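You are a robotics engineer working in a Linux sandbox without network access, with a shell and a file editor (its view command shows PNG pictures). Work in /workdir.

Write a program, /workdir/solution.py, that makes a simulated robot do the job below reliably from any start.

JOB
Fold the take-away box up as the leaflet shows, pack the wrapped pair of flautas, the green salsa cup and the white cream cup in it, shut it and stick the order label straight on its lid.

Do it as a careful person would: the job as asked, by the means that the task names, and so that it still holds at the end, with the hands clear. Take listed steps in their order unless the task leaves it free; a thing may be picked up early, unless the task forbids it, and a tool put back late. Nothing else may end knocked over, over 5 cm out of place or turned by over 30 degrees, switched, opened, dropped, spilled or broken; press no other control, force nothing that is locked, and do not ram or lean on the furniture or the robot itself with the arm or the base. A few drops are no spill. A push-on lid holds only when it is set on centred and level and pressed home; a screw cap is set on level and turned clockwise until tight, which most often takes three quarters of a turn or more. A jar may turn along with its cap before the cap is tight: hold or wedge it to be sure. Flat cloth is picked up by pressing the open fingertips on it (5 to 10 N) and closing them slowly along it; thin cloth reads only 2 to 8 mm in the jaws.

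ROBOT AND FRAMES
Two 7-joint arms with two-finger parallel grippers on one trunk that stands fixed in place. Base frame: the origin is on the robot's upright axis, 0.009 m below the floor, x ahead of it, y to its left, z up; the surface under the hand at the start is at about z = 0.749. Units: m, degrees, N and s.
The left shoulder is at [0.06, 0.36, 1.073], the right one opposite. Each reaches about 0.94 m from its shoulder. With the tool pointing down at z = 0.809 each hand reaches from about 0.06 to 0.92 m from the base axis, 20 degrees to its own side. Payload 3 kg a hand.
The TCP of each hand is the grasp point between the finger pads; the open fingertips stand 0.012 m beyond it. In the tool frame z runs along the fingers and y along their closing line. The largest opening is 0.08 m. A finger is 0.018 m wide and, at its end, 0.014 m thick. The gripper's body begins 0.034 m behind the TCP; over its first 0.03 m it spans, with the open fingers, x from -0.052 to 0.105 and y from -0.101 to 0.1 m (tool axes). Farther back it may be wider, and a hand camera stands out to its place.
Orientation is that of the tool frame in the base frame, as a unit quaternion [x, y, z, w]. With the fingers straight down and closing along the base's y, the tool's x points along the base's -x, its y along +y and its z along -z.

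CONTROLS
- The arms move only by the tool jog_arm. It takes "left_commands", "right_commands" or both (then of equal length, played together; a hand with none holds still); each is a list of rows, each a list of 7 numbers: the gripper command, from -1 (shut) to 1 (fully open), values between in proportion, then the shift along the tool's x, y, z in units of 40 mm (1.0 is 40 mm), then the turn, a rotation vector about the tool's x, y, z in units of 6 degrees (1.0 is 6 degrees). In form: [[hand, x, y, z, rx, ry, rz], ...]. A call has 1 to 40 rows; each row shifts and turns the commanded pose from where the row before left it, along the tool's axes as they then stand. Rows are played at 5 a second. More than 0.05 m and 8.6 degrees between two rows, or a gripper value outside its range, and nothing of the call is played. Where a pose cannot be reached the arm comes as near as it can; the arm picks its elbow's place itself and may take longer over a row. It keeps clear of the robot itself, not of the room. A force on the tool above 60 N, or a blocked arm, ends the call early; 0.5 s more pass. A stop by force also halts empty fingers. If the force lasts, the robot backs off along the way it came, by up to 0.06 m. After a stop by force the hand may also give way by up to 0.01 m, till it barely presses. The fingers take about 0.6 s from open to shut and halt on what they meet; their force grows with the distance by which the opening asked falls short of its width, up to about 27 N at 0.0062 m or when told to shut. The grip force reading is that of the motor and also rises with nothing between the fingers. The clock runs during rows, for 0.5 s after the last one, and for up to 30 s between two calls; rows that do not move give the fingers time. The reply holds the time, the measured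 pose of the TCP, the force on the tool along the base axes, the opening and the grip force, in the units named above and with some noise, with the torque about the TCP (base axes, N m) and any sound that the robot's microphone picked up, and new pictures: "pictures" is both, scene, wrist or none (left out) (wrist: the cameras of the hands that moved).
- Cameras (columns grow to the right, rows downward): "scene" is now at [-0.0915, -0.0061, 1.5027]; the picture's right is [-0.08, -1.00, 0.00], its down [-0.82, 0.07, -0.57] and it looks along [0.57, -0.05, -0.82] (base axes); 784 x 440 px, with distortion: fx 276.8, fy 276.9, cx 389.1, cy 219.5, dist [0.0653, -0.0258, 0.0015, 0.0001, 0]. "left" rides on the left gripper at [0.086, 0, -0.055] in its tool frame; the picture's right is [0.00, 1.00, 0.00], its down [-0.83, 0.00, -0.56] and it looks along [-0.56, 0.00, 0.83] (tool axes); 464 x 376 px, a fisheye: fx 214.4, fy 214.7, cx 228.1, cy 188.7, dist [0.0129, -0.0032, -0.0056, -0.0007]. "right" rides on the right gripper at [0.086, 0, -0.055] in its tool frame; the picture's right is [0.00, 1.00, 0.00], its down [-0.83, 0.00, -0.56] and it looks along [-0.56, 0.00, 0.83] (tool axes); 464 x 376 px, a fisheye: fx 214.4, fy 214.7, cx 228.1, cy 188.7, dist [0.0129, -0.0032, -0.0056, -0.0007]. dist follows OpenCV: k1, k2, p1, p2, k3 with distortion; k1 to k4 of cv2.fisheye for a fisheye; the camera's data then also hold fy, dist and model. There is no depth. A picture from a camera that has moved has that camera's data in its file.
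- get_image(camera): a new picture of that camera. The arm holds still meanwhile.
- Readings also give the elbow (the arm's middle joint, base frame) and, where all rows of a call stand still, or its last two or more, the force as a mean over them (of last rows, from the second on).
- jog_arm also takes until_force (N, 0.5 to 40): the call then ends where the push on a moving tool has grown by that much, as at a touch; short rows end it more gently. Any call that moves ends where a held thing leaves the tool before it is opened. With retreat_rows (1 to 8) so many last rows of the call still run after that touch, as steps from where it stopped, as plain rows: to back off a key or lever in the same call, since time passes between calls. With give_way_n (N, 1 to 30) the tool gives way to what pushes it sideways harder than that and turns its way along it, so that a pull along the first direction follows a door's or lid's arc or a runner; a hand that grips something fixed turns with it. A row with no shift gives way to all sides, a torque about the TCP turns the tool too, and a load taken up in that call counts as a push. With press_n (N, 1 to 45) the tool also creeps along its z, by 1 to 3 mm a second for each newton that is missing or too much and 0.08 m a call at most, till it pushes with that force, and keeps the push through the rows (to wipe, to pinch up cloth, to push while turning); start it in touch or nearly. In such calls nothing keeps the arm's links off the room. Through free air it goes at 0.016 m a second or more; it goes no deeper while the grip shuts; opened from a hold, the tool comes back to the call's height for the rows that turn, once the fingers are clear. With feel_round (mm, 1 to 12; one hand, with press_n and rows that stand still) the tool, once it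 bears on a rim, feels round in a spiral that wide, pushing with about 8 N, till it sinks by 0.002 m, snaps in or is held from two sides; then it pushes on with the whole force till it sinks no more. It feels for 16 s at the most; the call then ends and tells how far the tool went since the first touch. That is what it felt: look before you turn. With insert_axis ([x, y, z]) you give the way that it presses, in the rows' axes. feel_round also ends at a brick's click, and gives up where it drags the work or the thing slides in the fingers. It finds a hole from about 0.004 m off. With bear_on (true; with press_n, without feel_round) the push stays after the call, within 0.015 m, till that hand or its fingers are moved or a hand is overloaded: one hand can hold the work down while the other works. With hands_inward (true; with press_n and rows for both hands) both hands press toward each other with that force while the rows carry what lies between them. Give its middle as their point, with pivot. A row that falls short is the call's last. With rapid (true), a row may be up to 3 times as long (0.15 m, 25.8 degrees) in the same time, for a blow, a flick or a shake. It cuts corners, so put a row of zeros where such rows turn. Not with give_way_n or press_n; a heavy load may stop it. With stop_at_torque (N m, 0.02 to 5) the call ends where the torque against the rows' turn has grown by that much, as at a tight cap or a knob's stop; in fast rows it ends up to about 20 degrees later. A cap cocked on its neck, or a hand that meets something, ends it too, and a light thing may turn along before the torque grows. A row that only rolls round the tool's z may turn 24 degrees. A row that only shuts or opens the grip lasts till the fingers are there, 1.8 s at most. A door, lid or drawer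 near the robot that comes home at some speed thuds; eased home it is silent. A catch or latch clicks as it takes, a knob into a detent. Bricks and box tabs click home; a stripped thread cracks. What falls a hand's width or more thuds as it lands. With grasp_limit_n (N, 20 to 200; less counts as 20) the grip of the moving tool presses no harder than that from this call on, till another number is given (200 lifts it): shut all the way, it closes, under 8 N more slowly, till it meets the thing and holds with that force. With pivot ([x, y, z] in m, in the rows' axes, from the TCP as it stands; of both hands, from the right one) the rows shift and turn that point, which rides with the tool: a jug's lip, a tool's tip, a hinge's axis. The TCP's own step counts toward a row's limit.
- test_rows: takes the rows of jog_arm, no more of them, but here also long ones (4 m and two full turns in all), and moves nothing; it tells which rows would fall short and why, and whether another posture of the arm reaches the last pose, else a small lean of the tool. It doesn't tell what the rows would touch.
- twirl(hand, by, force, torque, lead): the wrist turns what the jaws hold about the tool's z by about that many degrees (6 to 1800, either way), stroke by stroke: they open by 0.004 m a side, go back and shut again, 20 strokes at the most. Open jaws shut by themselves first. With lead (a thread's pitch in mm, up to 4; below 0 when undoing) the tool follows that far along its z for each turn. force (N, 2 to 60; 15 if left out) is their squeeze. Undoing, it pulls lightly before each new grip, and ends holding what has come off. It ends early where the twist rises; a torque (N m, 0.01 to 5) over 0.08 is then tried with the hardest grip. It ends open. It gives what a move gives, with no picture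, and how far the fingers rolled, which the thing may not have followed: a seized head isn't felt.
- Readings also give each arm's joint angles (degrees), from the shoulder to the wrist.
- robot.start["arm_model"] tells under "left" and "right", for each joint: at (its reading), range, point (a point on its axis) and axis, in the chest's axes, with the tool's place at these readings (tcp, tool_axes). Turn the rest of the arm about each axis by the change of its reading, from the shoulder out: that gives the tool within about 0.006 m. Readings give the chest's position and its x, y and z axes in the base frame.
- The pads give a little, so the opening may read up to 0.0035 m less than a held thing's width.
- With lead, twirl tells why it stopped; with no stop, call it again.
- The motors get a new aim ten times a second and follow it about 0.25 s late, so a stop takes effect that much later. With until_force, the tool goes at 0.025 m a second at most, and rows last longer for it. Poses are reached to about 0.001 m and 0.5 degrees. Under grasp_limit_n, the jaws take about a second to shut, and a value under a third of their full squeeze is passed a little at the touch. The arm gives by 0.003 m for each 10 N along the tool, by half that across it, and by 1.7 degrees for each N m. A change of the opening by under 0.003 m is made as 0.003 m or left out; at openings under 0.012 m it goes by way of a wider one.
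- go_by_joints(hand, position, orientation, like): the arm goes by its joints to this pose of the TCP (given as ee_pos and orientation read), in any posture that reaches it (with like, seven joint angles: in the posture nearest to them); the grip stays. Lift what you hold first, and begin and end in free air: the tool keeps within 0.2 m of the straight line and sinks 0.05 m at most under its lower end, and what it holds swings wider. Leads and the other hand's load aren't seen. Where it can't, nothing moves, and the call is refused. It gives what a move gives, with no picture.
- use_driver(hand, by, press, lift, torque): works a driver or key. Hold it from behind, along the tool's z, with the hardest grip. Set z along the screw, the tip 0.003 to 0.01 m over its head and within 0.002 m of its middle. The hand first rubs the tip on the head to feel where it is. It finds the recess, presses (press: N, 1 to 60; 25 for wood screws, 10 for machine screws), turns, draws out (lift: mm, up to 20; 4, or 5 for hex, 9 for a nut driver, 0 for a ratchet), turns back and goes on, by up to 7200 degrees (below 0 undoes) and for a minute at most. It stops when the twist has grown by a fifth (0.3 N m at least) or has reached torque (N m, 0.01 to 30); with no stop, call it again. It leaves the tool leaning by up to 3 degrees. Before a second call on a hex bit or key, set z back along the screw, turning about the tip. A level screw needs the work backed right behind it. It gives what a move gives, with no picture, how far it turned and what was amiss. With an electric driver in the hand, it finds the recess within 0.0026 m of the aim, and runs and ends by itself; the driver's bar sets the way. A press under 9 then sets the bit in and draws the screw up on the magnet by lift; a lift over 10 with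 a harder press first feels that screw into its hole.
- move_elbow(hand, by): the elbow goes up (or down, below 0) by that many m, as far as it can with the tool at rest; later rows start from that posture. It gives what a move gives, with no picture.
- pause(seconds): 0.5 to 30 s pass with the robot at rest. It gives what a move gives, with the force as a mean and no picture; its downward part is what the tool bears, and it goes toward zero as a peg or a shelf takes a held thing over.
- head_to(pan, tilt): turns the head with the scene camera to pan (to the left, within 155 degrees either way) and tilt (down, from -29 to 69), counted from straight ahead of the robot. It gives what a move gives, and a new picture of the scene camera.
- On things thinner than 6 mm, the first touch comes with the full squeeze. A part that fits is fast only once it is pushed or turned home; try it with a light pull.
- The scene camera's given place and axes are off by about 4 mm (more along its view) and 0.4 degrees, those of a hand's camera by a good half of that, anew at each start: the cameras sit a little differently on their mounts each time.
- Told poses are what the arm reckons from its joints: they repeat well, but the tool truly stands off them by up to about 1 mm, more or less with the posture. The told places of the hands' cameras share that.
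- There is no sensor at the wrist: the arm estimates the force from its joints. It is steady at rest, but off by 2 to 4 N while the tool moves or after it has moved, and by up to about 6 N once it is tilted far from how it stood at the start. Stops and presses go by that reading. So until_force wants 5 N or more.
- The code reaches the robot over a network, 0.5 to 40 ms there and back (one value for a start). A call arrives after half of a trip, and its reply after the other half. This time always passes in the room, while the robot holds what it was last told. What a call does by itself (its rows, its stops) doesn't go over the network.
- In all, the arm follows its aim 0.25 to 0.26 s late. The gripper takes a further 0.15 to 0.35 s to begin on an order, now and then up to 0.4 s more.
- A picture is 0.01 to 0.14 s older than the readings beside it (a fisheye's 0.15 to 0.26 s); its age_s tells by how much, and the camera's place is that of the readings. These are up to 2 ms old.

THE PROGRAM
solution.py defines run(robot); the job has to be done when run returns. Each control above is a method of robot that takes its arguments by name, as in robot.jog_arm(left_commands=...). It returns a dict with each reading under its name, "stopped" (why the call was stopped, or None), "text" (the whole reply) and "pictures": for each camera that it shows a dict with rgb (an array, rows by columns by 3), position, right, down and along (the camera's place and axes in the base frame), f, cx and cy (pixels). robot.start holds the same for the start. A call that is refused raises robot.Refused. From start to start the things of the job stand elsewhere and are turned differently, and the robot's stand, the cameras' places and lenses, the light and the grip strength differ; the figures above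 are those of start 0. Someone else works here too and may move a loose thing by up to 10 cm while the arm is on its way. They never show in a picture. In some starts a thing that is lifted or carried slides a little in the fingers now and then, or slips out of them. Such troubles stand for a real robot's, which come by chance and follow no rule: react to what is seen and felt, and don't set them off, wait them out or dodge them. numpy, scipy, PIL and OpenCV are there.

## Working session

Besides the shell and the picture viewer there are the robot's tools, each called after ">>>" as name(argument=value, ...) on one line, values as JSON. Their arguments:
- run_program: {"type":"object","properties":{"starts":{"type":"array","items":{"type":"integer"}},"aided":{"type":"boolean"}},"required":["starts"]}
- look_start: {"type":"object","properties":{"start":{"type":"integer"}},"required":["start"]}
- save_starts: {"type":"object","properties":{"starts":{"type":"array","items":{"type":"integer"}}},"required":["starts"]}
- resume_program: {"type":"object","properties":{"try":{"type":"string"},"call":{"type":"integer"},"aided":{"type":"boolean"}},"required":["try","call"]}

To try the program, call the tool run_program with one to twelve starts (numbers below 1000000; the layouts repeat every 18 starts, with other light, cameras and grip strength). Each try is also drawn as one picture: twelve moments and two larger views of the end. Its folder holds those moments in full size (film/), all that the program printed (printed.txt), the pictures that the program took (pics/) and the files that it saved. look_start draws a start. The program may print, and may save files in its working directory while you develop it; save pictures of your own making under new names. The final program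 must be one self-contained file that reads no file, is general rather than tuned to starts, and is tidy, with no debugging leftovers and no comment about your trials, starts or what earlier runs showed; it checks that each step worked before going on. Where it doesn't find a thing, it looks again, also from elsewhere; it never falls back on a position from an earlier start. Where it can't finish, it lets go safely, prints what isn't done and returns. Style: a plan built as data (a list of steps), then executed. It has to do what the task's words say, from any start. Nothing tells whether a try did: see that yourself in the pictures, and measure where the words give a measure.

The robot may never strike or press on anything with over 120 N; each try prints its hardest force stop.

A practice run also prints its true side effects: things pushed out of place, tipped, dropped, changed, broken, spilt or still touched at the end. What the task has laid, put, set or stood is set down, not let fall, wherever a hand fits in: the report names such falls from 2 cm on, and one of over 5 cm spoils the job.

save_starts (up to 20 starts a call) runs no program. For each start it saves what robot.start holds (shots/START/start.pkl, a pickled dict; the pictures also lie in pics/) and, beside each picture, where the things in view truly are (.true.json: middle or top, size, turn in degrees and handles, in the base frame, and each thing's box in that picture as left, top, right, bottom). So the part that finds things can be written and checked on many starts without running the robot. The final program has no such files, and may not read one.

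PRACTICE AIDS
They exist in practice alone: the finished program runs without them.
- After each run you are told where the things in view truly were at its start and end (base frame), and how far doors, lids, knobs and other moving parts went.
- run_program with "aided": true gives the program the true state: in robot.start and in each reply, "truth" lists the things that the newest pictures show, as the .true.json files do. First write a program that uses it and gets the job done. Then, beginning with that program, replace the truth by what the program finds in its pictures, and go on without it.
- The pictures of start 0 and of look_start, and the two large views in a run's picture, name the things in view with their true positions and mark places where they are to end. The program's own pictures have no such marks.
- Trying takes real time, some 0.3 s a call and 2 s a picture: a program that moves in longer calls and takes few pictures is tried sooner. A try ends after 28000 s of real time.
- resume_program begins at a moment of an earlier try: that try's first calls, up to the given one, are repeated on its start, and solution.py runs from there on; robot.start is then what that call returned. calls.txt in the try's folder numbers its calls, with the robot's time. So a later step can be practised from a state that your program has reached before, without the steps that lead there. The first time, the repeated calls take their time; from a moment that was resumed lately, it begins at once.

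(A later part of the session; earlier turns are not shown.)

```bash
cd /workdir && wc -l src/*.py && cat src/g_job.py
```

```text
   13 src/a_head.py
  227 src/b_motion.py
   52 src/c_box.py
  226 src/d_sight.py
  148 src/e_find.py
  129 src/f_aims.py
  572 src/g_job.py
   71 src/h_plan.py
 1438 total


# ---------------------------------------------------------------- the work

def both(*aims):
    return {side: list(aims) for side in NAME}


def need(condition, trouble):
    if not condition:
        raise Trouble(trouble)


class Job:
    """The steps of the job. Each raises Trouble where it did not work."""

    def __init__(self, robot):
        self.robot = robot
        self.arms = Arms(robot)
        self.eyes = Eyes(robot, self.arms)
        self.gauge_views, self.edge, self.work_x = [], None, None
        self.holder = None  # the side whose hand holds the box
        self.load = None  # the width of the food in the left hand, and the opening that holds it

    def move(self, paths, frame=None, **options):
        return self.arms.move({side: [aim.on(side) for aim in aims] for side, aims in paths.items()},
                              frame or self.eyes.box, **options)

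    def hand(self, side, frame=None):
        return lambda *aims, **options: self.move({side: aims}, frame, **options)

    def here(self, side):
        """The hand's aim in the box frame, written for the right hand."""
        aim, box = self.arms.aim[side], self.eyes.box
        return Aim(box.from_base(aim.at((0, 0, 0))), rz(-box.yaw) @ aim.attitude, aim.opening).on(side)

    def see_box(self, sides, *loose):
        """Measures the box with the cameras of these free hands; where that fails, again from higher up."""
        cameras = [NAME[side] for side in sides]
        try:
            return self.eyes.find_box(self.eyes.look(*cameras), *loose)
        except Trouble:
            aims = {side: self.arms.aim[side] for side in sides}
            self.arms.move({side: [aim.but((0, 0, 80))] for side, aim in aims.items()}, speed=120)
            views = self.eyes.look(*cameras, 'scene')
            return self.eyes.find_box(views, *loose)

    def box_moved(self, *sides):
        """Checks that the box still stands where it was, and follows it if not."""
        known = self.eyes.box
        if self.see_box(sides) > 6:
            return True
        self.eyes.box = known
        return False

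    def search(self, side, places, height, find, what):
        """Looks down on one place after the other, till find gives something for the views and the place."""
        for place in places:
            self.arms.move({side: [looking_at(side, place, self.eyes.box.origin[2] + height)]})
            found = find(self.eyes.look(NAME[side]), place)
            if found is not None:
                return found
        raise Trouble(f'the {what} is not to be seen')

    def holds(self, side, least, most, what):
        need(least < self.arms.width(side) < most, f'the {NAME[side]} hand does not hold {what}')

    def pinch(self, side, aim, what):
        """Grips a single card. The jaws first set it straight, since a plain shut halts on slanted card."""
        for openings in ((3.2,), (12, 4.2), (12, 3.2)):
            for opening in openings:
                self.hand(side)(aim.but(opening=opening), wait=4)
            self.hand(side)(aim.but(opening=0), wait=1)
            if self.arms.width(side) < 3.6:
                break
        self.holds(side, 1.5, 5, what)

    def roomy_place(self, x, left_reach, right_reach, y=-20.0):
        """The box's frame at that x, as near y as the board and the label feeder allow."""
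        board, feeder = rim(self.eyes.board), rim(self.eyes.label.to_base(FEEDER))
        most = np.min(board[:, 1] - np.interp(board[:, 0] - x, *left_reach))
        least = np.max(feeder[:, 1] + np.interp(feeder[:, 0] - x, *right_reach))
        spare = np.clip((most - least) / 2, 0, 15)
        return Frame(x, min(max(y, least + spare), most - spare), self.eyes.box.origin[2], 0)

    def carry(self, side, left_reach, right_reach):
        """The hand that holds the box slides it to where the next work has room."""
        grip = self.here(side)
        self.eyes.box = self.roomy_place(self.work_x, left_reach, right_reach)
        self.hand(side)(grip, speed=60)

    def back_off(self):
        """The hands that don't hold the box draw back along their fingers and rise."""
        clear = (self.eyes.box.origin[2] if self.eyes.box else 0) + 150
        for side in NAME:
            aim = self.arms.aim[side]
            if side != self.holder and aim.place[2] < clear:
                out = aim.but(back=50)
                self.arms.move({side: [out, out.but((0, 0, max(clear - out.place[2], 0)))]}, speed=80)

    def give_up(self):
        """Sets down what is carried, opens the hands and takes them clear."""
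        if self.load and self.arms.squeeze(LEFT) > 1.5:
            self.back_off()
            hand = self.hand(LEFT, self.load[2])
            hand(upright(0, 0, 120, self.load[1]), upright(0, 0, 30, self.load[1]), speed=100)
            hand(upright(0, 0, 8, self.load[1]), speed=25, until_force=6)
        self.holder = self.load = None
        self.arms.move({side: [aim.but(opening=min(self.arms.width(side) + 20, 80))] for side, aim in self.arms.aim.items()},
                       wait=4)
        self.back_off()

    # ---- the flat blank

    def survey(self):
        """Finds the blank, the board, the label and the table's edge, and gauges the hand cameras on the blank."""
        eyes = self.eyes
        views = eyes.views_in(self.robot.start)
        for pan in (20, -20):
            if eyes.find_blank(views):
                break
            reply = self.robot.head_to(pan=pan, tilt=55)
            views += eyes.views_in(reply)
        need(eyes.box or eyes.find_blank(views), 'the flat box is not to be seen')
        scene = [view for view in views if view.camera == 'scene']
        middle = Frame(*eyes.box.to_base((60, 0, 0)), 0)
        over = {LEFT: middle.to_base((-30, 380, BOARD)), RIGHT: middle.to_base((-30, -380, FEEDER_HEIGHT))}
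        board, label = eyes.find_board(scene, over[LEFT], 300), eyes.find_label(scene, over[RIGHT], 260)
        over = {LEFT: over[LEFT] if board is None else board.mean(0), RIGHT: label.origin if label else over[RIGHT]}
        self.arms.move({side: [looking_at(side, over[side], middle.origin[2] + 220)] for side in NAME})
        close = eyes.look('left', 'right')
        self.gauge_views = [view for view in views if view.camera != 'scene'] + close
        for aim in (upright(-40, -190, 260, 80, 90), upright(20, -150, 170, 80, 170)):
            self.move(both(aim), middle)
            self.gauge_views += eyes.look('left', 'right')
        eyes.gauge(self.gauge_views, 15)

        table = eyes.box.origin[2]
        self.edge = find_table_edge(scene + self.gauge_views[4:], table) or find_table_edge(self.gauge_views, table)
        need(self.edge, "the table's edge is not to be seen")
        over[LEFT][2], over[RIGHT][2] = table + BOARD, table + FEEDER_HEIGHT
        eyes.board, eyes.label = eyes.find_board(close[:1], over[LEFT]), eyes.find_label(close[1:], over[RIGHT])
        if eyes.board is None:
            eyes.board = self.search(LEFT, round_about(over[LEFT]), 240, eyes.find_board, 'board')
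        eyes.label = eyes.label or self.search(RIGHT, round_about(over[RIGHT]), 200, eyes.find_label, 'label')
        eyes.food = dict.fromkeys((FLAUTAS, SALSA, CREAM), Frame(*eyes.board.mean(0), 0))

    def slide_to_edge(self):
        """The hands, set into notches of the blank, slide it till its front wall overhangs the table."""
        def corners(*poses):
            return {side: [(in_corner(-side, *pose) if turned_right else in_gap(*pose)).but((0, 0, lift[side]))
                           for pose in poses] for side in NAME}

        eyes, lift = self.eyes, dict.fromkeys(NAME, 0.0)
        turned_right = eyes.box.yaw < -12
        self.move(corners((130, 10)))
        self.see_box(NAME)
        for _ in range(4):
            self.move(corners((25, 10)))
            if self.see_box(NAME) < 5:
                break
            self.gauge_views = []
        self.move(corners((7, 10)), speed=60)
        need(self.move(corners((-10, 10)), speed=10, until_force=6), 'the table was not felt')
        self.move({side: [self.here(side).but((0, 0, -1.5))] for side in NAME}, wait=1)
        touch = {side: self.arms.measured(side).at((-9, 0, 0))[2] for side in NAME}
        eyes.box.origin[2] = table = np.mean(list(touch.values()))
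        if self.gauge_views:
            eyes.gauge(self.gauge_views, 0.2)
        self.gauge_views, eyes.box.origin[2] = [], table
        lift = {side: touch[side] - table for side in NAME}
        self.move(corners((0.5, 10), (0.5, 1)), speed=30)

        goal = eyes.box
        for _ in range(3):
            goal = self.roomy_place(goal.origin[0] + 102 - self.edge.from_base(goal.origin)[0], FLAP_SWEEP, FLAP_SWEEP)
        goal.yaw, self.work_x = self.edge.yaw, np.clip(450, goal.origin[0] + 5, goal.origin[0] + 95)
        way = np.linspace([*eyes.box.origin, eyes.box.yaw], [*goal.origin, goal.yaw], 11)[1:]
        self.arms.move({side: [Frame(*pose).aim(aims[0].on(side)) for pose in way]
                        for side, aims in corners((0.5, 1)).items()}, speed=50)
        eyes.box = goal
        self.move(corners((1, 6), (130, 6)), speed=100)
        self.see_box(NAME)
        miss = *goal.from_base(eyes.box.origin)[:2], eyes.box.yaw - goal.yaw
        need(np.all(np.abs(miss) < (8, 16, 4)), 'the flat box did not follow to the table edge')

    def take_front_wall(self):
        left, right = self.hand(LEFT), self.hand(RIGHT)
        clear = under_front_edge(0, 10, radius=192)
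        self.move({RIGHT: [ON_BACK_WALL.but((0, -60, 100)), ON_BACK_WALL.but((0, 0, 10))],
                   LEFT: [upright(-60, -130, 110, 80, 90), clear.but((0, 0, 30))]})
        right(ON_BACK_WALL.but((0, 0, -7)), speed=30)
        left(clear, under_front_edge(0, 10), speed=40)
        left(*[under_front_edge(*pose) for pose in ((2, 16), (5, 25), (10, 35), (20, 38, 4), (30, 38, 7.5), (42, 36, 10))],
             speed=100)
        left(round_front_wall(54, 54, 80), speed=80)
        self.pinch(LEFT, round_front_wall(54, 54), 'the front wall')
        self.holder = LEFT
        right(ON_BACK_WALL.but((0, 0, 10)), ON_BACK_WALL.but((60, -200, 160)))
        self.arms.move({RIGHT: [looking_at(RIGHT, self.eyes.box.to_base((60, -360, 0)), self.eyes.box.origin[2] + 200)]})

    def bend_back_wall(self):
        def held(tilt, slope, up=0, share=1.0):
            return round_front_wall(tilt, slope).but((-share * nearer, 0, up))

        left = self.hand(LEFT)
        ahead, across = self.eyes.box.to_base((275, 37, 0))[:2] - SHOULDER[LEFT]
        nearer = np.clip(ahead - np.sqrt(max(730 ** 2 - across ** 2, 0)), 0, 125)  # keeps the wrist within reach
        left(held(62, 68, 14, 0), held(75, 82, 14), speed=130)
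        left(held(88, 96, 3), speed=80)
        left(held(100, 109), held(112, 116), held(124, 118), held(136, 120), speed=100, wait=20)
        left(held(115, 100, 2), held(95, 81, 3), held(75, 62, 2), held(60, 54, 1), speed=130)
        left(*[held(*pose) for pose in ((48, 54, 1), (46, 54, 6, 0), (40, 58, 0, 0), (30, 65, 1, 0),
                                        (20, 72, 2, 0), (10, 80, 3, 0), (0, 90, 4, 0))], speed=100)
        self.eyes.box = self.roomy_place(self.work_x, FLAT_FLAP, WALL_WORK)
        self.move({LEFT: [held(0, 90, 4, 0)], RIGHT: [ASIDE]}, speed=120)
        self.holds(LEFT, 1.5, 5, 'the front wall')
        self.eyes.creases.update(front=90, back=60)
        self.see_box([RIGHT], 'back')
        need(self.eyes.creases['back'] > 45, 'the back wall does not stay up')

    def hold_front_wall(self):
        """The right hand keeps the wall up while the left one grips anew, leaning out of the way."""
        left, right, grip = self.hand(LEFT), self.hand(RIGHT), HOLDS[RIGHT][0]
        helping = round_front_wall(0, 90, 30, v=-80, out=30)
        right(helping.but(back=70))
        right(helping, speed=80)
        self.pinch(RIGHT, helping, 'the front wall')
        left(self.here(LEFT).but(opening=14), wait=2)
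        left(grip.but(opening=14))
        self.pinch(LEFT, grip.but((0, 0, 1)), 'the front wall')
        right(helping, wait=3)
        self.move({RIGHT: [helping.but(back=70), ASIDE], LEFT: [grip.but((0, 0, -1))]})
        self.see_box([RIGHT], 'back')

    # ---- the sides

    def fold_ears(self, side):
        hand = self.hand(side)
        hand(at_ear(-88, -145, 140, 35), at_ear(-88, -135, 90, 35))
        hand(at_ear(-88, -135, 38, 35), speed=80)
        hand(at_ear(-55, -127, 38, 40), at_ear(-32, -106, 38, 40), at_ear(-28, -80, 38, 45, 0, -10), speed=100)
        hand(at_ear(-28, -135, 38, 45), at_ear(-10, -170, 45, 30, 80), at_ear(108, -165, 45, 35, 80, 0, 40), speed=150)
        hand(at_ear(108, -136, 36, 35, 80, 0, 40), speed=100)
        hand(at_ear(55, -128, 38, 40, 80, 5, 40), at_ear(36, -108, 38, 48, 80, 10, 40), speed=100)
        hand(at_ear(25, -106, 38, 52, 50, 0, 25), wait=2)
        hand(at_ear(25, -68, 33, 57, 50, 0, 25), speed=60, wait=12)
        hand(at_ear(25, -135, 38, 45, 50, 0, 25), speed=60)
        hand(at_ear(-10, -180, 70, 40, 80), ASIDE)
        ears = [f'{NAME[side]} front ear', f'{NAME[side]} back ear']
        self.eyes.creases.update(dict.fromkeys(ears, 75))
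        self.see_box([side], 'back', *ears)

    def raise_side(self, side):
        """The other hand tilts the box, so that this one gets round the flat side flap and bends it up."""
        def tilted(aim):
            return aim.turned(rx(-tilt), (0, edge, 0))

        hand, (_, edge, tilt) = self.hand(side), HOLDS[side]
        grip = self.here(-side)
        self.hand(-side)(tilted(grip.on(LEFT)).on(LEFT), speed=60)
        hand(tilted(astride_side(-245, 40, 37)), tilted(astride_side(-245, -16, 37)), speed=160)
        hand(*map(tilted, (astride_side(-217, -14, 40), astride_side(-214, 0, 42),
                           round_side_flap(12, 25, 46, 50), round_side_flap(14, 30, 46))), speed=70)
        hand(tilted(round_side_flap(14, 30)), wait=2)
        self.move({side: [round_side_flap(40, 20)], -side: [grip]}, speed=60)
        hand(round_side_flap(58, 12), round_side_flap(75, 8), round_side_flap(90, 3), speed=80, wait=6)
        hand(astride_side(-100, 100, 25), speed=35)
        hand(astride_side(-72, 96, 45), astride_side(-60, 82, 55), speed=80, wait=6)

    def square_first_side(self):
        """The far finger pulls the back wall upright; the side wall, pressed against its edge, keeps it so."""
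        hand = self.hand(RIGHT)
        hand(astride_side(-150, 110, 55), astride_side(-175, 130, 45), at_side_wall(0, -180, 130, 38, 80), speed=150)
        hand(at_side_wall(20, -178, 66, 39, 80), at_side_wall(20, -160, 42, 48, 80), speed=80)
        hand(at_side_wall(20, -130, 44, 59, 80, 6), at_side_wall(20, -103, 49, 66, 80, 11),
             at_side_wall(-18, -102, 50, 66, 80, 10), speed=60)
< truncated lines 288-298 >
...    other(grip.but(opening=36), wait=3)
        other(Aim((-20, -100, 75), rx(15), 36), ASIDE, speed=100)
        hand(astride_side(-100, 38, 20), speed=30)

    def lock_side(self, side, v):
        """Folds the inner wall down against the outer one and presses its tabs into the floor."""
        def pads(lean, width, z=28):
            return astride_side(v + 18 * sin(lean), z, lean, width)

        hand, clicks = self.hand(side), self.arms.clicks
        hand(astride_side(v, 36, 3, 42), pads(0, 29, 25), speed=25, ease=True)
        for _ in range(3):
            # The tabs catch on the floor; the hand's turn back toward upright lifts them over it.
            hand(pads(-4, 28, 27), pads(-8, 27), pads(-8, 17), speed=15, ease=True, wait=1)
            hand(pads(-8, 13).but(opening=8), wait=3)
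            hand(*[pads(*pose).but(opening=8) for pose in ((-6.5, 12), (-5, 11), (-3.5, 10))], wait=3)
            if self.arms.width(side) > 10.5:
                hand(*[pads(lean, 10).but(opening=8) for lean in (-1, 2, 5, 5, 1, -3.5)], wait=2)
            if self.arms.width(side) < 11:
                hand(pads(-3.5, 10, 12).but(opening=8), speed=15, wait=1)
                hand(pads(-2, 12, 14).but(opening=13), wait=4)
            hand(pads(0, 24, 25), speed=30, ease=True, wait=1)
            if self.arms.clicks >= clicks + 2:
                break
        need(self.arms.clicks >= clicks + 2, f'the {NAME[side]} tabs did not click in')
        self.eyes.creases.update({f'{NAME[side]} {part}': 90 for part in ('front ear', 'back ear', 'outer', 'top', 'inner')},
                                 back=89)

    def change_hands(self):
        left, right, grip = self.hand(LEFT), self.hand(RIGHT), HOLDS[LEFT][0]
        offset = (0, self.here(RIGHT).place[1] - grip.place[1], 0)
        right(grip.but(offset, opening=20), speed=60)
        right(grip.but(offset), wait=3)
        self.holds(RIGHT, 7, 12, 'the side wall')
        self.holder, free = RIGHT, self.here(LEFT).but(opening=50)
        left(free, wait=2)
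        left(free.but(back=70), free.but((0, -50, 20), back=70))
        self.eyes.box = self.roomy_place(self.work_x, OVER_BOARD, WALL_GRIP)
        right(grip, speed=60)
        self.arms.settle_arm(LEFT, self.eyes.box.aim(at_ear(-88, -145, 140, 35).on(LEFT)), [10, 0, 8, 155, 90, 30, 15])
        self.see_box([LEFT], 'lid')

    # ---- the lid

    def clamp(self, side):
        hand, grip = self.hand(side), round_side_wall(28)
        self.see_box(NAME, 'lid')
        hand(grip.but((0, -70, 100)), grip.but((0, 0, 60)))
        need(not self.box_moved(*NAME), 'the box has been moved')
        hand(grip, speed=60)
        hand(grip.but(opening=0), wait=3)
        self.holds(side, 7, 12, 'the side wall')
        self.holder = side

    def unclamp(self, side):
        hand, free = self.hand(side), self.here(side).but(opening=26)
        self.holder = None
        hand(free, wait=3)
        hand(free.but((-3, 0, 60)), speed=120)
        hand(ASIDE)

    def fold_wing(self, side):
        hand = self.hand(side)
        hand(at_wing(40, -190, 140), at_wing(88, -160), speed=200)
        hand(at_wing(86, -127), speed=80)
        hand(*[at_wing(*spot) for spot in ((55, -123), (40, -109), (27, -90), (18, -75), (23, -61), (26, -57))],
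             speed=50, wait=14)
        hand(at_wing(15, -80), at_wing(15, -150, 115), speed=100)
        hand(ASIDE)
        self.eyes.creases[f'{NAME[side]} wing'] = 82
        self.see_box([side], 'lid', f'{NAME[side]} wing')

    def fold_tuck(self):
        """Bends the tuck flap while it swings the lid back, out of the way of the packing hand."""
        hand, lid = self.hand(LEFT), self.eyes.creases['lid'] - 1
        hand(round_tuck(lid, 0, 50).but((0, -160, 50)), round_tuck(lid, 0, 50).but(back=50))
        hand(round_tuck(lid, 0, 50), speed=80)
        self.pinch(LEFT, round_tuck(lid, 0), 'the tuck flap')
        hand(*[round_tuck(*pose) for pose in ((-15, 15), (-30, 35), (-45, 55), (-60, 75), (-75, 95), (-90, 112), (-102, 125))],
             speed=70, wait=14)
        hand(round_tuck(-88, 108), round_tuck(-74, 90), round_tuck(-60, 72), speed=80)
        hand(round_tuck(-60, 72, 30), wait=3)
        hand(round_tuck(-60, 72, 30).but(back=50), speed=100)
        hand(BESIDE_LID)
        self.eyes.creases.update(lid=-59, tuck=70)
        self.see_box([LEFT], 'lid', 'tuck')
        need(self.eyes.creases['lid'] < -45 and self.eyes.creases['tuck'] > 45, 'the lid does not stay back')

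    def raise_lid(self):
        hand, start = self.hand(LEFT), self.eyes.creases['lid'] - 10
        hand(upright(60, -200, 230, 60, 20), behind_lid(start).but((12, 0, 120)))
        hand(behind_lid(start).but((12, 0, 0)), speed=100)
        hand(*map(behind_lid, np.linspace(start, 0, 6)), speed=80, wait=10)
        hand(behind_lid(-15), behind_lid(-30), behind_lid(-45), behind_lid(-45).but((0, 0, 80)), speed=120)
        hand(BESIDE_LID)
        self.eyes.creases['lid'] = -24
        self.see_box([LEFT], 'lid', 'tuck')

    def shut_lid(self):
        hand, lid, tuck = self.hand(LEFT), self.eyes.creases['lid'], self.eyes.creases['tuck']
        above = on_tuck(lid, tuck, 51, 62, 13.5).but((14, 0, 16))
        hand(above.but((0, 0, 30)))
        hand(above, on_tuck(lid + 3, 90, 51, 62, 13.5), on_tuck(lid + 8, 112, 51, 62, 13.5), speed=60)
        hand(on_tuck(-8, 114, 39, 55), astride_lid_crease(-3, 112, 24, 39), speed=40, ease=True, wait=2)
        hand(astride_lid_crease(-3, 130, 30, 41), astride_lid_crease(-3, 144, 34, 43), speed=40, ease=True, wait=12)
        hand(astride_lid_crease(-3, 115, 34), speed=40, ease=True)
        self.unclamp(RIGHT)
        hand(*[astride_lid_crease(lid, 110, min(76, 36 + 0.8 * lid)) for lid in (12, 22, 34, 45, 55, 61, 67)],
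             speed=35, ease=True)
        hand(on_lid(70, 74, -4, 80), on_lid(74, 72, 14, 80), on_lid(79, 70, 24, 80), on_lid(85, 70, 24, 80),
             on_lid(91, 70, 24, 80), speed=25, wait=2)
        hand(on_lid(91, 70, 24, 80).but((0, 0, 40)), speed=40)
        hand(BESIDE_LID)
        self.eyes.creases.update({'lid': 90, 'tuck': 90, 'back': 90, 'left wing': 90, 'right wing': 90})
        self.see_box(NAME, 'lid')

    # ---- the food

    def see_food(self, name, views, place, reach=190):
        """Finds a piece of food near a place, on the board or beside it."""
        eyes, table = self.eyes, self.eyes.box.origin[2]
        frame = eyes.find_food(views, name, (*place[:2], table + BOARD), reach)
        if frame and cv2.pointPolygonTest(np.float32(eyes.board[:, :2]), frame.origin[:2].tolist(), True) < -15:
            frame = eyes.find_food(views, name, (*frame.origin[:2], table), 20)
        eyes.food[name] = frame or eyes.food[name]
        return frame

    def see_packed(self, name, u, v, reach):
        """Looks for a piece of food near that place in the box. Gives its place there."""
        eyes = self.eyes
        for aim in (upright(-10, 0, 115, 80, 90), upright(0, 0, 130, 80))[::1 if name == FLAUTAS else -1]:
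            self.hand(LEFT)(aim, speed=150)
            frame = eyes.find_food(eyes.look('left'), name, eyes.box.to_base((u, v, CARD)), reach, PACKED_PATTERNS)
            if frame:
                return eyes.box.from_base(frame.origin)
        return None

    def grip_yaw(self, name):
        food = self.eyes.food
        if name == FLAUTAS:
            return wrap(food[name].yaw + 60, 180) - 60
        others = np.array([frame.origin for other, frame in food.items() if other != name] + [self.eyes.box.origin])

        def room(yaw):
            fingers = Frame(*food[name].origin, yaw).to_base([(0, -50, 0), (0, 50, 0)])
            return min(np.linalg.norm(fingers[:, None] - others, axis=2).min(), 65) - abs(yaw + 30) / 20

        return max(range(-120, 61, 10), key=room)

    def hover_over(self, name, opening):
        """Comes down over a piece of food, following it if it is moved. Gives the views of it where it lies."""
        def all_food(views, place):
            return {other: self.see_food(other, views, place) for other in eyes.food}[name]

        eyes, heights, views = self.eyes, [110, 40], []
        places = [eyes.food[name].origin, eyes.box.to_base((0, 200, 0)), *round_about(eyes.board.mean(0))]
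        self.search(LEFT, places, 190, all_food, name)
        for _ in range(8):
            old = eyes.food[name]
            self.hand(LEFT, Frame(*old.origin, self.grip_yaw(name)))(upright(0, 0, heights[0], opening), speed=140)
            views += eyes.look('left')
            new = self.see_food(name, views[-1:], old.origin, 130)
            need(new, f'the {name} is no longer to be seen')
            moved = np.linalg.norm(new.origin - old.origin) + abs(wrap(new.yaw - old.yaw, 180)) / 2
            views = views if moved < 5 else views[-1:]
            heights = heights[1:] if moved < (20 if heights[0] > 50 else 5) else heights
            if not heights:
                return views
        raise Trouble(f'the {name} does not lie still')

    def pick(self, name):
        """Takes a piece of food with a light grip. Gives its width and the opening asked."""
        if self.load and self.arms.squeeze(LEFT) > 1.5:
            return self.load[:2]
        eyes, (opening, height) = self.eyes, (70, 8) if name == FLAUTAS else (80, 15)
        views = self.hover_over(name, opening)
        width = FLAUTAS_WIDTH if name == FLAUTAS else eyes.measure_cup(views, eyes.food[name])
        yaw = lean_and_yaw(self.arms.aim[LEFT].attitude, LEFT)[1]
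        hand = self.hand(LEFT, Frame(*eyes.food[name].origin, yaw))
        hand(upright(0, 0, 36, width + 18), wait=1)
        need(not hand(upright(0, 0, height, width + 18), speed=25, until_force=8), f'a finger landed beside the {name}')
        # An opening just under the width may make the jaws shut hard, so each order goes well under it.
        for grip in (width - 4.3, width - 7.5):
            hand(upright(0, 0, height, grip), wait=4)
            if self.arms.squeeze(LEFT) > 2:
                break
        self.load = width, grip, Frame(*eyes.food[name].origin, yaw)
        hand(upright(0, 0, 100, grip), speed=100)
        self.carries(name)
        return width, grip

    def carries(self, name):
        need(self.arms.squeeze(LEFT) > 1.5, f'the {name} is not in the fingers')

    def pack_flautas(self):
        def held(u, z, opening=None, v=0):
            return Aim((u, v, z), rz(90) @ rx(-8), opening or grip)

        hand, (width, grip) = self.hand(LEFT), self.pick(FLAUTAS)
        hand(held(-30, 115, v=-170), held(-20, 110), speed=150)
        need(not self.box_moved(RIGHT), 'the box has been moved')
        self.carries(FLAUTAS)
        hand(held(0, 72), held(0, 38), speed=60)
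        hand(held(0, 26), speed=20)
        hand(held(0, 26, width + 8), wait=4)
        hand(held(-4, 80, width + 8), speed=80)
        place = self.see_packed(FLAUTAS, 0, 0, 50)
        need(place is not None, 'the flautas are not in the box')
        del self.eyes.food[FLAUTAS]
        v = -np.clip(place[1], -30, 30)
        hand(upright(-90, v, 90, 80, 90), speed=120)
        hand(upright(-90, v, 30, 80, 90), speed=70)
        hand(upright(-90, v, 20, 80, 90), upright(-46, v, 20, 80, 90), speed=30)
        hand(upright(-56, v, 20, 80, 90), upright(-56, v, 100, 80, 90), speed=80)
        place = self.see_packed(FLAUTAS, 20, 0, 50)
        need(place is not None and place[0] > 22, 'the flautas leave no room for the cups')
        hand(upright(-30, -200, 150, 80, 90))

    def pack_cup(self, name, v):
        hand, (width, grip) = self.hand(LEFT), self.pick(name)
        hand(upright(-30, -200, 108, grip), upright(-24, v, 100, grip), speed=150)
        need(not self.box_moved(RIGHT), 'the box has been moved')
        self.carries(name)
        hand(upright(-24, v, 32, grip), speed=60)
        hand(upright(-24, v, 22, grip), speed=20)
        hand(upright(-24, v, 22, width + 5), wait=4)
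        hand(upright(-24, v, 40, width + 5), speed=50)
        if name == SALSA:  # it is pushed on to the right, to make room for the other cup
            hand(upright(-24, -26, 40, 13), speed=60, wait=2)
            hand(upright(-24, -26, 22, 13), upright(-24, 61 - width, 22, 13), speed=35)
            hand(upright(-24, -10, 22, 13), upright(-24, -10, 50, 13), speed=60)
            v = 81 - width / 2
        hand(self.here(LEFT).but((0, 0, 60)), speed=100)
        need(self.see_packed(name, -24, -v, 24) is not None, f'the {name} is not in the box')
        del self.eyes.food[name]
        hand(upright(-30, -200, 150, 80))

    # ---- the label

    def take_label(self):
        eyes = self.eyes
        eyes.label = self.search(RIGHT, round_about(eyes.label.origin), FEEDER_HEIGHT + 110, eyes.find_label, 'label')
        hand, corner = self.hand(RIGHT, eyes.label), round_label((-48, -26, 0), 32, opening=40)
        hand(Aim((-80, -50, 35), rx(30), 40), corner.but((-5, -30, 0)), speed=150)
        hand(corner, speed=50)
        hand(corner.but(opening=0), wait=6)
        hand(corner.but((52, 0, 112), opening=0), speed=40)

    def lay_label(self):
        """The label's drooping far end is set on the lid and pinned there, then the right fingers slide off it."""
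        def held(z, roll=0, opening=0, u=-35, v=-60):
            return round_label((u, v, z), 0, roll, opening)

        def pin(z):
            return upright(50, 36, z, 36, 170)

        left, right = self.hand(LEFT), self.hand(RIGHT)
        self.move({RIGHT: [round_label((0, -240, 190), 15), held(185)], LEFT: [upright(70, -40, 200, 80, 180)]}, speed=120)
        right(held(120), speed=50)
        left(upright(75, 30, 150, 80, 170), speed=120)
        self.eyes.look('left', 'right')
        right(held(110), held(110, 6), held(110, 12), held(110, 18), speed=30)
        left(pin(100), speed=80)
        left(pin(72), speed=40)
        left(pin(63), speed=15, wait=3)
        right(held(110, 18, 24), wait=4)
        right(held(110, 18, 24, -76), speed=20)
        right(held(165, 10, 24, -90, -120), ASIDE, speed=150)
        left(pin(72), speed=10)
        left(upright(0, 20, 150, 80, 180), speed=120)
        self.see_box(NAME, 'lid')

    def press_label(self):
        eyes, hand = self.eyes, self.hand(LEFT)
        label = eyes.fit_label(eyes.look('left'), Frame(*eyes.box.to_base((0, -40, LID_TOP)), eyes.box.yaw))
        need(label, 'the label is not on the lid')
        u0, v0, _ = eyes.box.from_base(label.origin)
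        for opening, places in ((0, (47, 28, 9, -9, -28, -47)), (36, (-47, -28, -9, 9, 28, 47, -35))):
            hand(upright(u0 + places[0], -v0, 90, opening), speed=150)
            for u in places:
                hand(upright(u0 + u, -v0, 76, opening), speed=80)
                hand(upright(u0 + u, -v0, 61 + u / 40, opening), speed=20, wait=1)
                hand(upright(u0 + u, -v0, 76, opening), speed=20)
        hand(upright(0, -40, 150, 80, 90), speed=120)
        self.see_box(NAME, 'lid')
```

```bash
cd /workdir && cat src/a_head.py src/b_motion.py src/h_plan.py
```

```text
"""Folds the take-away box, packs it, shuts it and labels it.

Lengths are in mm and angles in degrees. The box frame has its origin on the table
under the middle of the box's floor, u (x) toward the lid, v (y) to the left, z up.
"""
import re
from collections import namedtuple

import cv2
import numpy as np
from scipy import ndimage
from scipy.spatial.transform import Rotation


# ---------------------------------------------------------------- poses and motion

LEFT, RIGHT = 1, -1
NAME = {LEFT: 'left', RIGHT: 'right'}
SHOULDER = {LEFT: np.array([60.0, 360.0]), RIGHT: np.array([60.0, -360.0])}
TIP = 12.0
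DOWN = np.diag([-1.0, 1.0, -1.0])
MIRROR = np.diag([1.0, -1.0, 1.0])


class Trouble(Exception):
    """A step did not go as planned."""


def sin(angle):
    return np.sin(np.radians(angle))


def cos(angle):
    return np.cos(np.radians(angle))


def wrap(angle, period=360.0):
    return (angle + period / 2) % period - period / 2


def rx(a):
    return np.array([[1, 0, 0], [0, cos(a), -sin(a)], [0, sin(a), cos(a)]])


def ry(a):
    return np.array([[cos(a), 0, sin(a)], [0, 1, 0], [-sin(a), 0, cos(a)]])


def rz(a):
    return np.array([[cos(a), -sin(a), 0], [sin(a), cos(a), 0], [0, 0, 1]])


def turn_between(a, b):
    """The rotation vector, in a's axes, that turns a into b."""
    return Rotation.from_matrix(a.T @ b).as_rotvec(degrees=True)


class Aim:
    """A place for a point of the hand, with the hand's attitude and opening.

    The attitude is the turn from the upright hand that has its camera toward -x.
    The point is given in tool axes from the middle between the fingertips.
    """

    def __init__(self, place, attitude, opening=0.0, point=(0, 0, 0)):
        self.place = np.array(place, float)
        self.attitude = attitude
        self.opening = opening
        self.point = np.array(point, float)

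    @property
    def axes(self):
        return self.attitude @ DOWN

    def at(self, point):
        return self.place + self.axes @ (np.array(point, float) - self.point)

    def but(self, shift=(0, 0, 0), back=0.0, opening=None):
        """The same aim, shifted, drawn back along the fingers or opened otherwise."""
        return Aim(self.place + shift - back * self.axes[:, 2], self.attitude,
                   self.opening if opening is None else opening, self.point)

    def turned(self, turn, about):
        return Aim(turn @ (self.place - about) + about, turn @ self.attitude, self.opening, self.point)

    def on(self, side):
        """This aim, written for the right side, on the given side."""
        if side == RIGHT:
            return self
        return Aim(MIRROR @ self.place, MIRROR @ self.attitude @ MIRROR, self.opening, MIRROR @ self.point)


class Frame:
    """An upright frame on the table."""

    def __init__(self, x, y, z, yaw):
        self.origin = np.array([x, y, z], float)
        self.yaw = float(yaw)

    def to_base(self, points):
        return np.asarray(points, float) @ rz(self.yaw).T + self.origin

    def from_base(self, points):
        return (np.asarray(points, float) - self.origin) @ rz(self.yaw)

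    def gap(self, other):
        """How far a point 60 mm from the origin may move on the way to the other frame."""
        return np.linalg.norm(self.origin - other.origin) + 60 * abs(sin(self.yaw - other.yaw))

    def aim(self, aim):
        return Aim(self.to_base(aim.place), rz(self.yaw) @ aim.attitude, aim.opening, aim.point)


BASE = Frame(0, 0, 0, 0)


def lean_and_yaw(attitude, side):
    """Splits an attitude into a lean and a yaw within the wrist's range on that side."""
    up = attitude[:, 2]
    axis = np.array([-up[1], up[0], 0.0])
    lean = axis * np.arctan2(np.hypot(*up[:2]), up[2]) / max(np.hypot(*up[:2]), 1e-9)
    rest = Rotation.from_rotvec(-lean).as_matrix() @ attitude
    return lean, wrap(np.degrees(np.arctan2(rest[1, 0], rest[0, 0])) + 45 * side) - 45 * side


def row(start, end):
    """The jog row that leads from one aim to the next."""
    shift = (end.at((0, 0, -TIP)) - start.at((0, 0, -TIP))) @ start.axes
    return [end.opening / 40 - 1, *(shift / 40), *(turn_between(start.axes, end.axes) / 6)]


def between(side, start, end, count, ease=False):
    """So many evenly spaced aims from start to end. With ease the opening changes evenly too."""
    (lean0, yaw0), (lean1, yaw1) = lean_and_yaw(start.attitude, side), lean_and_yaw(end.attitude, side)
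    origin, opening = start.at(end.point), start.opening if ease else end.opening
    return [Aim(origin + share * (end.place - origin),
                Rotation.from_rotvec(lean0 + share * (lean1 - lean0)).as_matrix() @ rz(yaw0 + share * (yaw1 - yaw0)),
                opening + share * (end.opening - opening), end.point) for share in np.arange(1, count + 1) / count]


def row_count(side, start, end, speed, ease):
    way = max(np.linalg.norm(end.place - start.at(end.point)), ease * abs(end.opening - start.opening))
    count = max(1, int(np.ceil(way / (speed / 5))))
    while True:
        aims = [start] + between(side, start, end, count)
        rows = np.array([row(a, b) for a, b in zip(aims, aims[1:])])
        if np.linalg.norm(rows[:, 1:4], axis=1).max() < 1.15 and np.linalg.norm(rows[:, 4:], axis=1).max() < 1.35:
            return count
        count += 1


class Arms:
    """Plays lists of aims as rows, and keeps the commanded poses and the last readings."""

    def __init__(self, robot):
        self.robot = robot
        self.reading = robot.start
        self.clicks = 0
        self.aim = {side: self.measured(side, min(self.width(side), 80.0)) for side in NAME}

    def measured(self, side, opening=None):
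        axes = Rotation.from_quat(self.reading[NAME[side] + '_orientation']).as_matrix()
        place = 1000 * np.array(self.reading[NAME[side] + '_ee_pos']) + TIP * axes[:, 2]
        return Aim(place, axes @ DOWN, self.aim[side].opening if opening is None else opening)

    def width(self, side):
        return 1000 * self.reading[NAME[side] + '_gripper_width']

    def squeeze(self, side):
        return self.reading[NAME[side] + '_grasp_force']

    def force(self, side):
        return np.array(self.reading.get(NAME[side] + '_mean force', self.reading[NAME[side] + '_force']))

    def take(self, reply):
        """Keeps a reply's readings and tells why its call was stopped, if it was."""
        self.reading = reply
        self.clicks += sum(line.count('click') for line in reply['text'].splitlines() if line.startswith('heard'))
        return reply['stopped']

    def rest(self, seconds):
        self.take(self.robot.pause(seconds=seconds))

    def steps(self, paths, speed, ease=False):
        """One aim a row for each hand, so that the hands pass their aims in step."""
        paths = {side: [self.aim[side]] + path for side, path in paths.items()}
        steps = {side: [] for side in paths}
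        for i in range(max(map(len, paths.values())) - 1):
            legs = {side: (path[min(i, len(path) - 1)], path[min(i + 1, len(path) - 1)]) for side, path in paths.items()}
            count = max(row_count(side, *leg, speed, ease) for side, leg in legs.items())
            for side, leg in legs.items():
                steps[side] += between(side, *leg, count, ease)
        if ease:  # the fingers lag behind the arm, so they get their orders a row early
            steps = {side: [a.but(opening=b.opening) for a, b in zip(aims, aims[1:] + aims[-1:])]
                     for side, aims in steps.items()}
        return steps

    def arrive(self, side, aims):
        """Notes the commanded pose. Rows are relative, so it is taken from the readings where it may have strayed."""
        aim, now = aims[-1], self.measured(side, aims[-1].opening)
        way, miss = (np.linalg.norm(now.place - other.at((0, 0, 0))) for other in (self.aim[side], aim))
        fell_short = re.search(NAME[side] + ' hand out of reach', self.reading['text'])
        free = np.linalg.norm(self.force(side)) < 6
        strayed = miss > 1.2 or np.linalg.norm(turn_between(aim.axes, now.axes)) > 0.8
        self.aim[side] = now if strayed and (free and way > 80 or fell_short and (free or miss > 8)) else aim

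    def move(self, paths, frame=BASE, speed=240.0, wait=0, ease=False, **options):
        """Leads the hands through their lists of aims. Tells whether a touch ended it."""
        steps = self.steps({side: [frame.aim(aim) for aim in path] for side, path in paths.items()}, speed, ease)
        steps = {side: aims + aims[-1:] * wait for side, aims in steps.items()}
        while any(steps.values()):
            commands = {NAME[side] + '_commands': [row(a, b) for a, b in zip([self.aim[side]] + aims, aims[:40])]
                        for side, aims in steps.items()}
            stop = self.take(self.robot.jog_arm(**commands, **options))
            if not stop:
                for side, aims in steps.items():
                    self.arrive(side, aims[:40])
                steps = {side: aims[40:] for side, aims in steps.items()}
                continue
            asked, self.aim = self.aim, {side: self.measured(side, min(self.width(side), 80.0)) for side in NAME}
            for side in NAME:
                self.aim[side].opening = steps.get(side, [asked[side]])[-1].opening
            if 'until_force' in options and 'as much as was asked' in stop:
                return True
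            if 'left the tool' not in stop:
                raise Trouble(stop)
            # Card that slides between open fingers is reported as lost; the grips are checked by their width.
            done = int(re.search(r'row (\d+)', stop).group(1)) if 'row ' in stop else 40
            rest = {side: steps[side][done:] or steps[side][-1:] if side in steps else [asked[side]] for side in NAME}
            steps = self.steps(rest, max(speed, 60.0))
        return False

    def settle_arm(self, side, aim, like):
        """Takes the hand to an aim by the arm's joints, into a posture like the given one."""
        stop = self.take(self.robot.go_by_joints(
            hand=NAME[side], position=(aim.at((0, 0, -TIP)) / 1000).tolist(),
            orientation=Rotation.from_matrix(aim.axes).as_quat().tolist(), like=like))
        self.aim[side] = self.measured(side)
        if stop:
            raise Trouble(stop)


# ---------------------------------------------------------------- the plan

Step = namedtuple('Step', 'what action arguments tries')


def step(what, action, *arguments, tries=1):
    return Step(what, action, arguments, tries)


PLAN = [
    step('survey the table', Job.survey, tries=2),
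    step('slide the flat box to the table edge', Job.slide_to_edge, tries=4),
    step('take the front wall', Job.take_front_wall),
    step('bend the back and front walls up', Job.bend_back_wall),
    step('hold the front wall', Job.hold_front_wall),
    step('fold the right ears', Job.fold_ears, RIGHT),
    step('raise the right side', Job.raise_side, RIGHT),
    step('square the right side', Job.square_first_side),
    step('lock the right side', Job.lock_side, RIGHT, -93.5),
    step('change hands', Job.change_hands),
    step('fold the left ears', Job.fold_ears, LEFT),
    step('raise the left side', Job.raise_side, LEFT),
    step('stand the left side', Job.stand_second_side),
    step('lock the left side', Job.lock_side, LEFT, -100),
    step('let go', Job.unclamp, LEFT),
    step('hold the left wall', Job.clamp, LEFT, tries=3),
    step('make room', Job.carry, LEFT, SHUT_BOX, WING_WORK),
    step('fold the right wing', Job.fold_wing, RIGHT),
    step('let go', Job.unclamp, LEFT),
    step('hold the right wall', Job.clamp, RIGHT, tries=3),
    step('make room', Job.carry, RIGHT, OVER_BOARD, WALL_GRIP),
    step('fold the left wing', Job.fold_wing, LEFT),
    step('make room', Job.carry, RIGHT, PACKING, WALL_GRIP),
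    step('fold the tuck flap', Job.fold_tuck),
    step('let go', Job.unclamp, RIGHT),
    step('pack the flautas', Job.pack_flautas, tries=4),
    step('pack the salsa cup', Job.pack_cup, SALSA, 30, tries=4),
    step('pack the cream cup', Job.pack_cup, CREAM, -30, tries=4),
    step('hold the right wall', Job.clamp, RIGHT, tries=3),
    step('make room', Job.carry, RIGHT, SHUT_BOX, LABEL_WORK),
    step('raise the lid', Job.raise_lid),
    step('shut the lid', Job.shut_lid),
    step('take the label', Job.take_label, tries=2),
    step('lay the label', Job.lay_label),
    step('press the label', Job.press_label),
]


def perform(job, planned):
    """Tries a step as often as the plan allows. Tells whether it worked."""
    for attempt in range(planned.tries):
        try:
            if attempt:
                job.back_off()
            planned.action(job, *planned.arguments)
            return True
        except (Trouble, job.robot.Refused) as trouble:
            print(f'Trying to {planned.what}: {trouble}')
    return False


def run(robot):
    job = Job(robot)
    for index, planned in enumerate(PLAN):
        if not perform(job, planned):
            print('Not done:', ', '.join(later.what for later in PLAN[index:]))
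            perform(job, step('let go', Job.give_up, tries=2))
            return
    print('The box is folded, packed, shut and labelled.')
```

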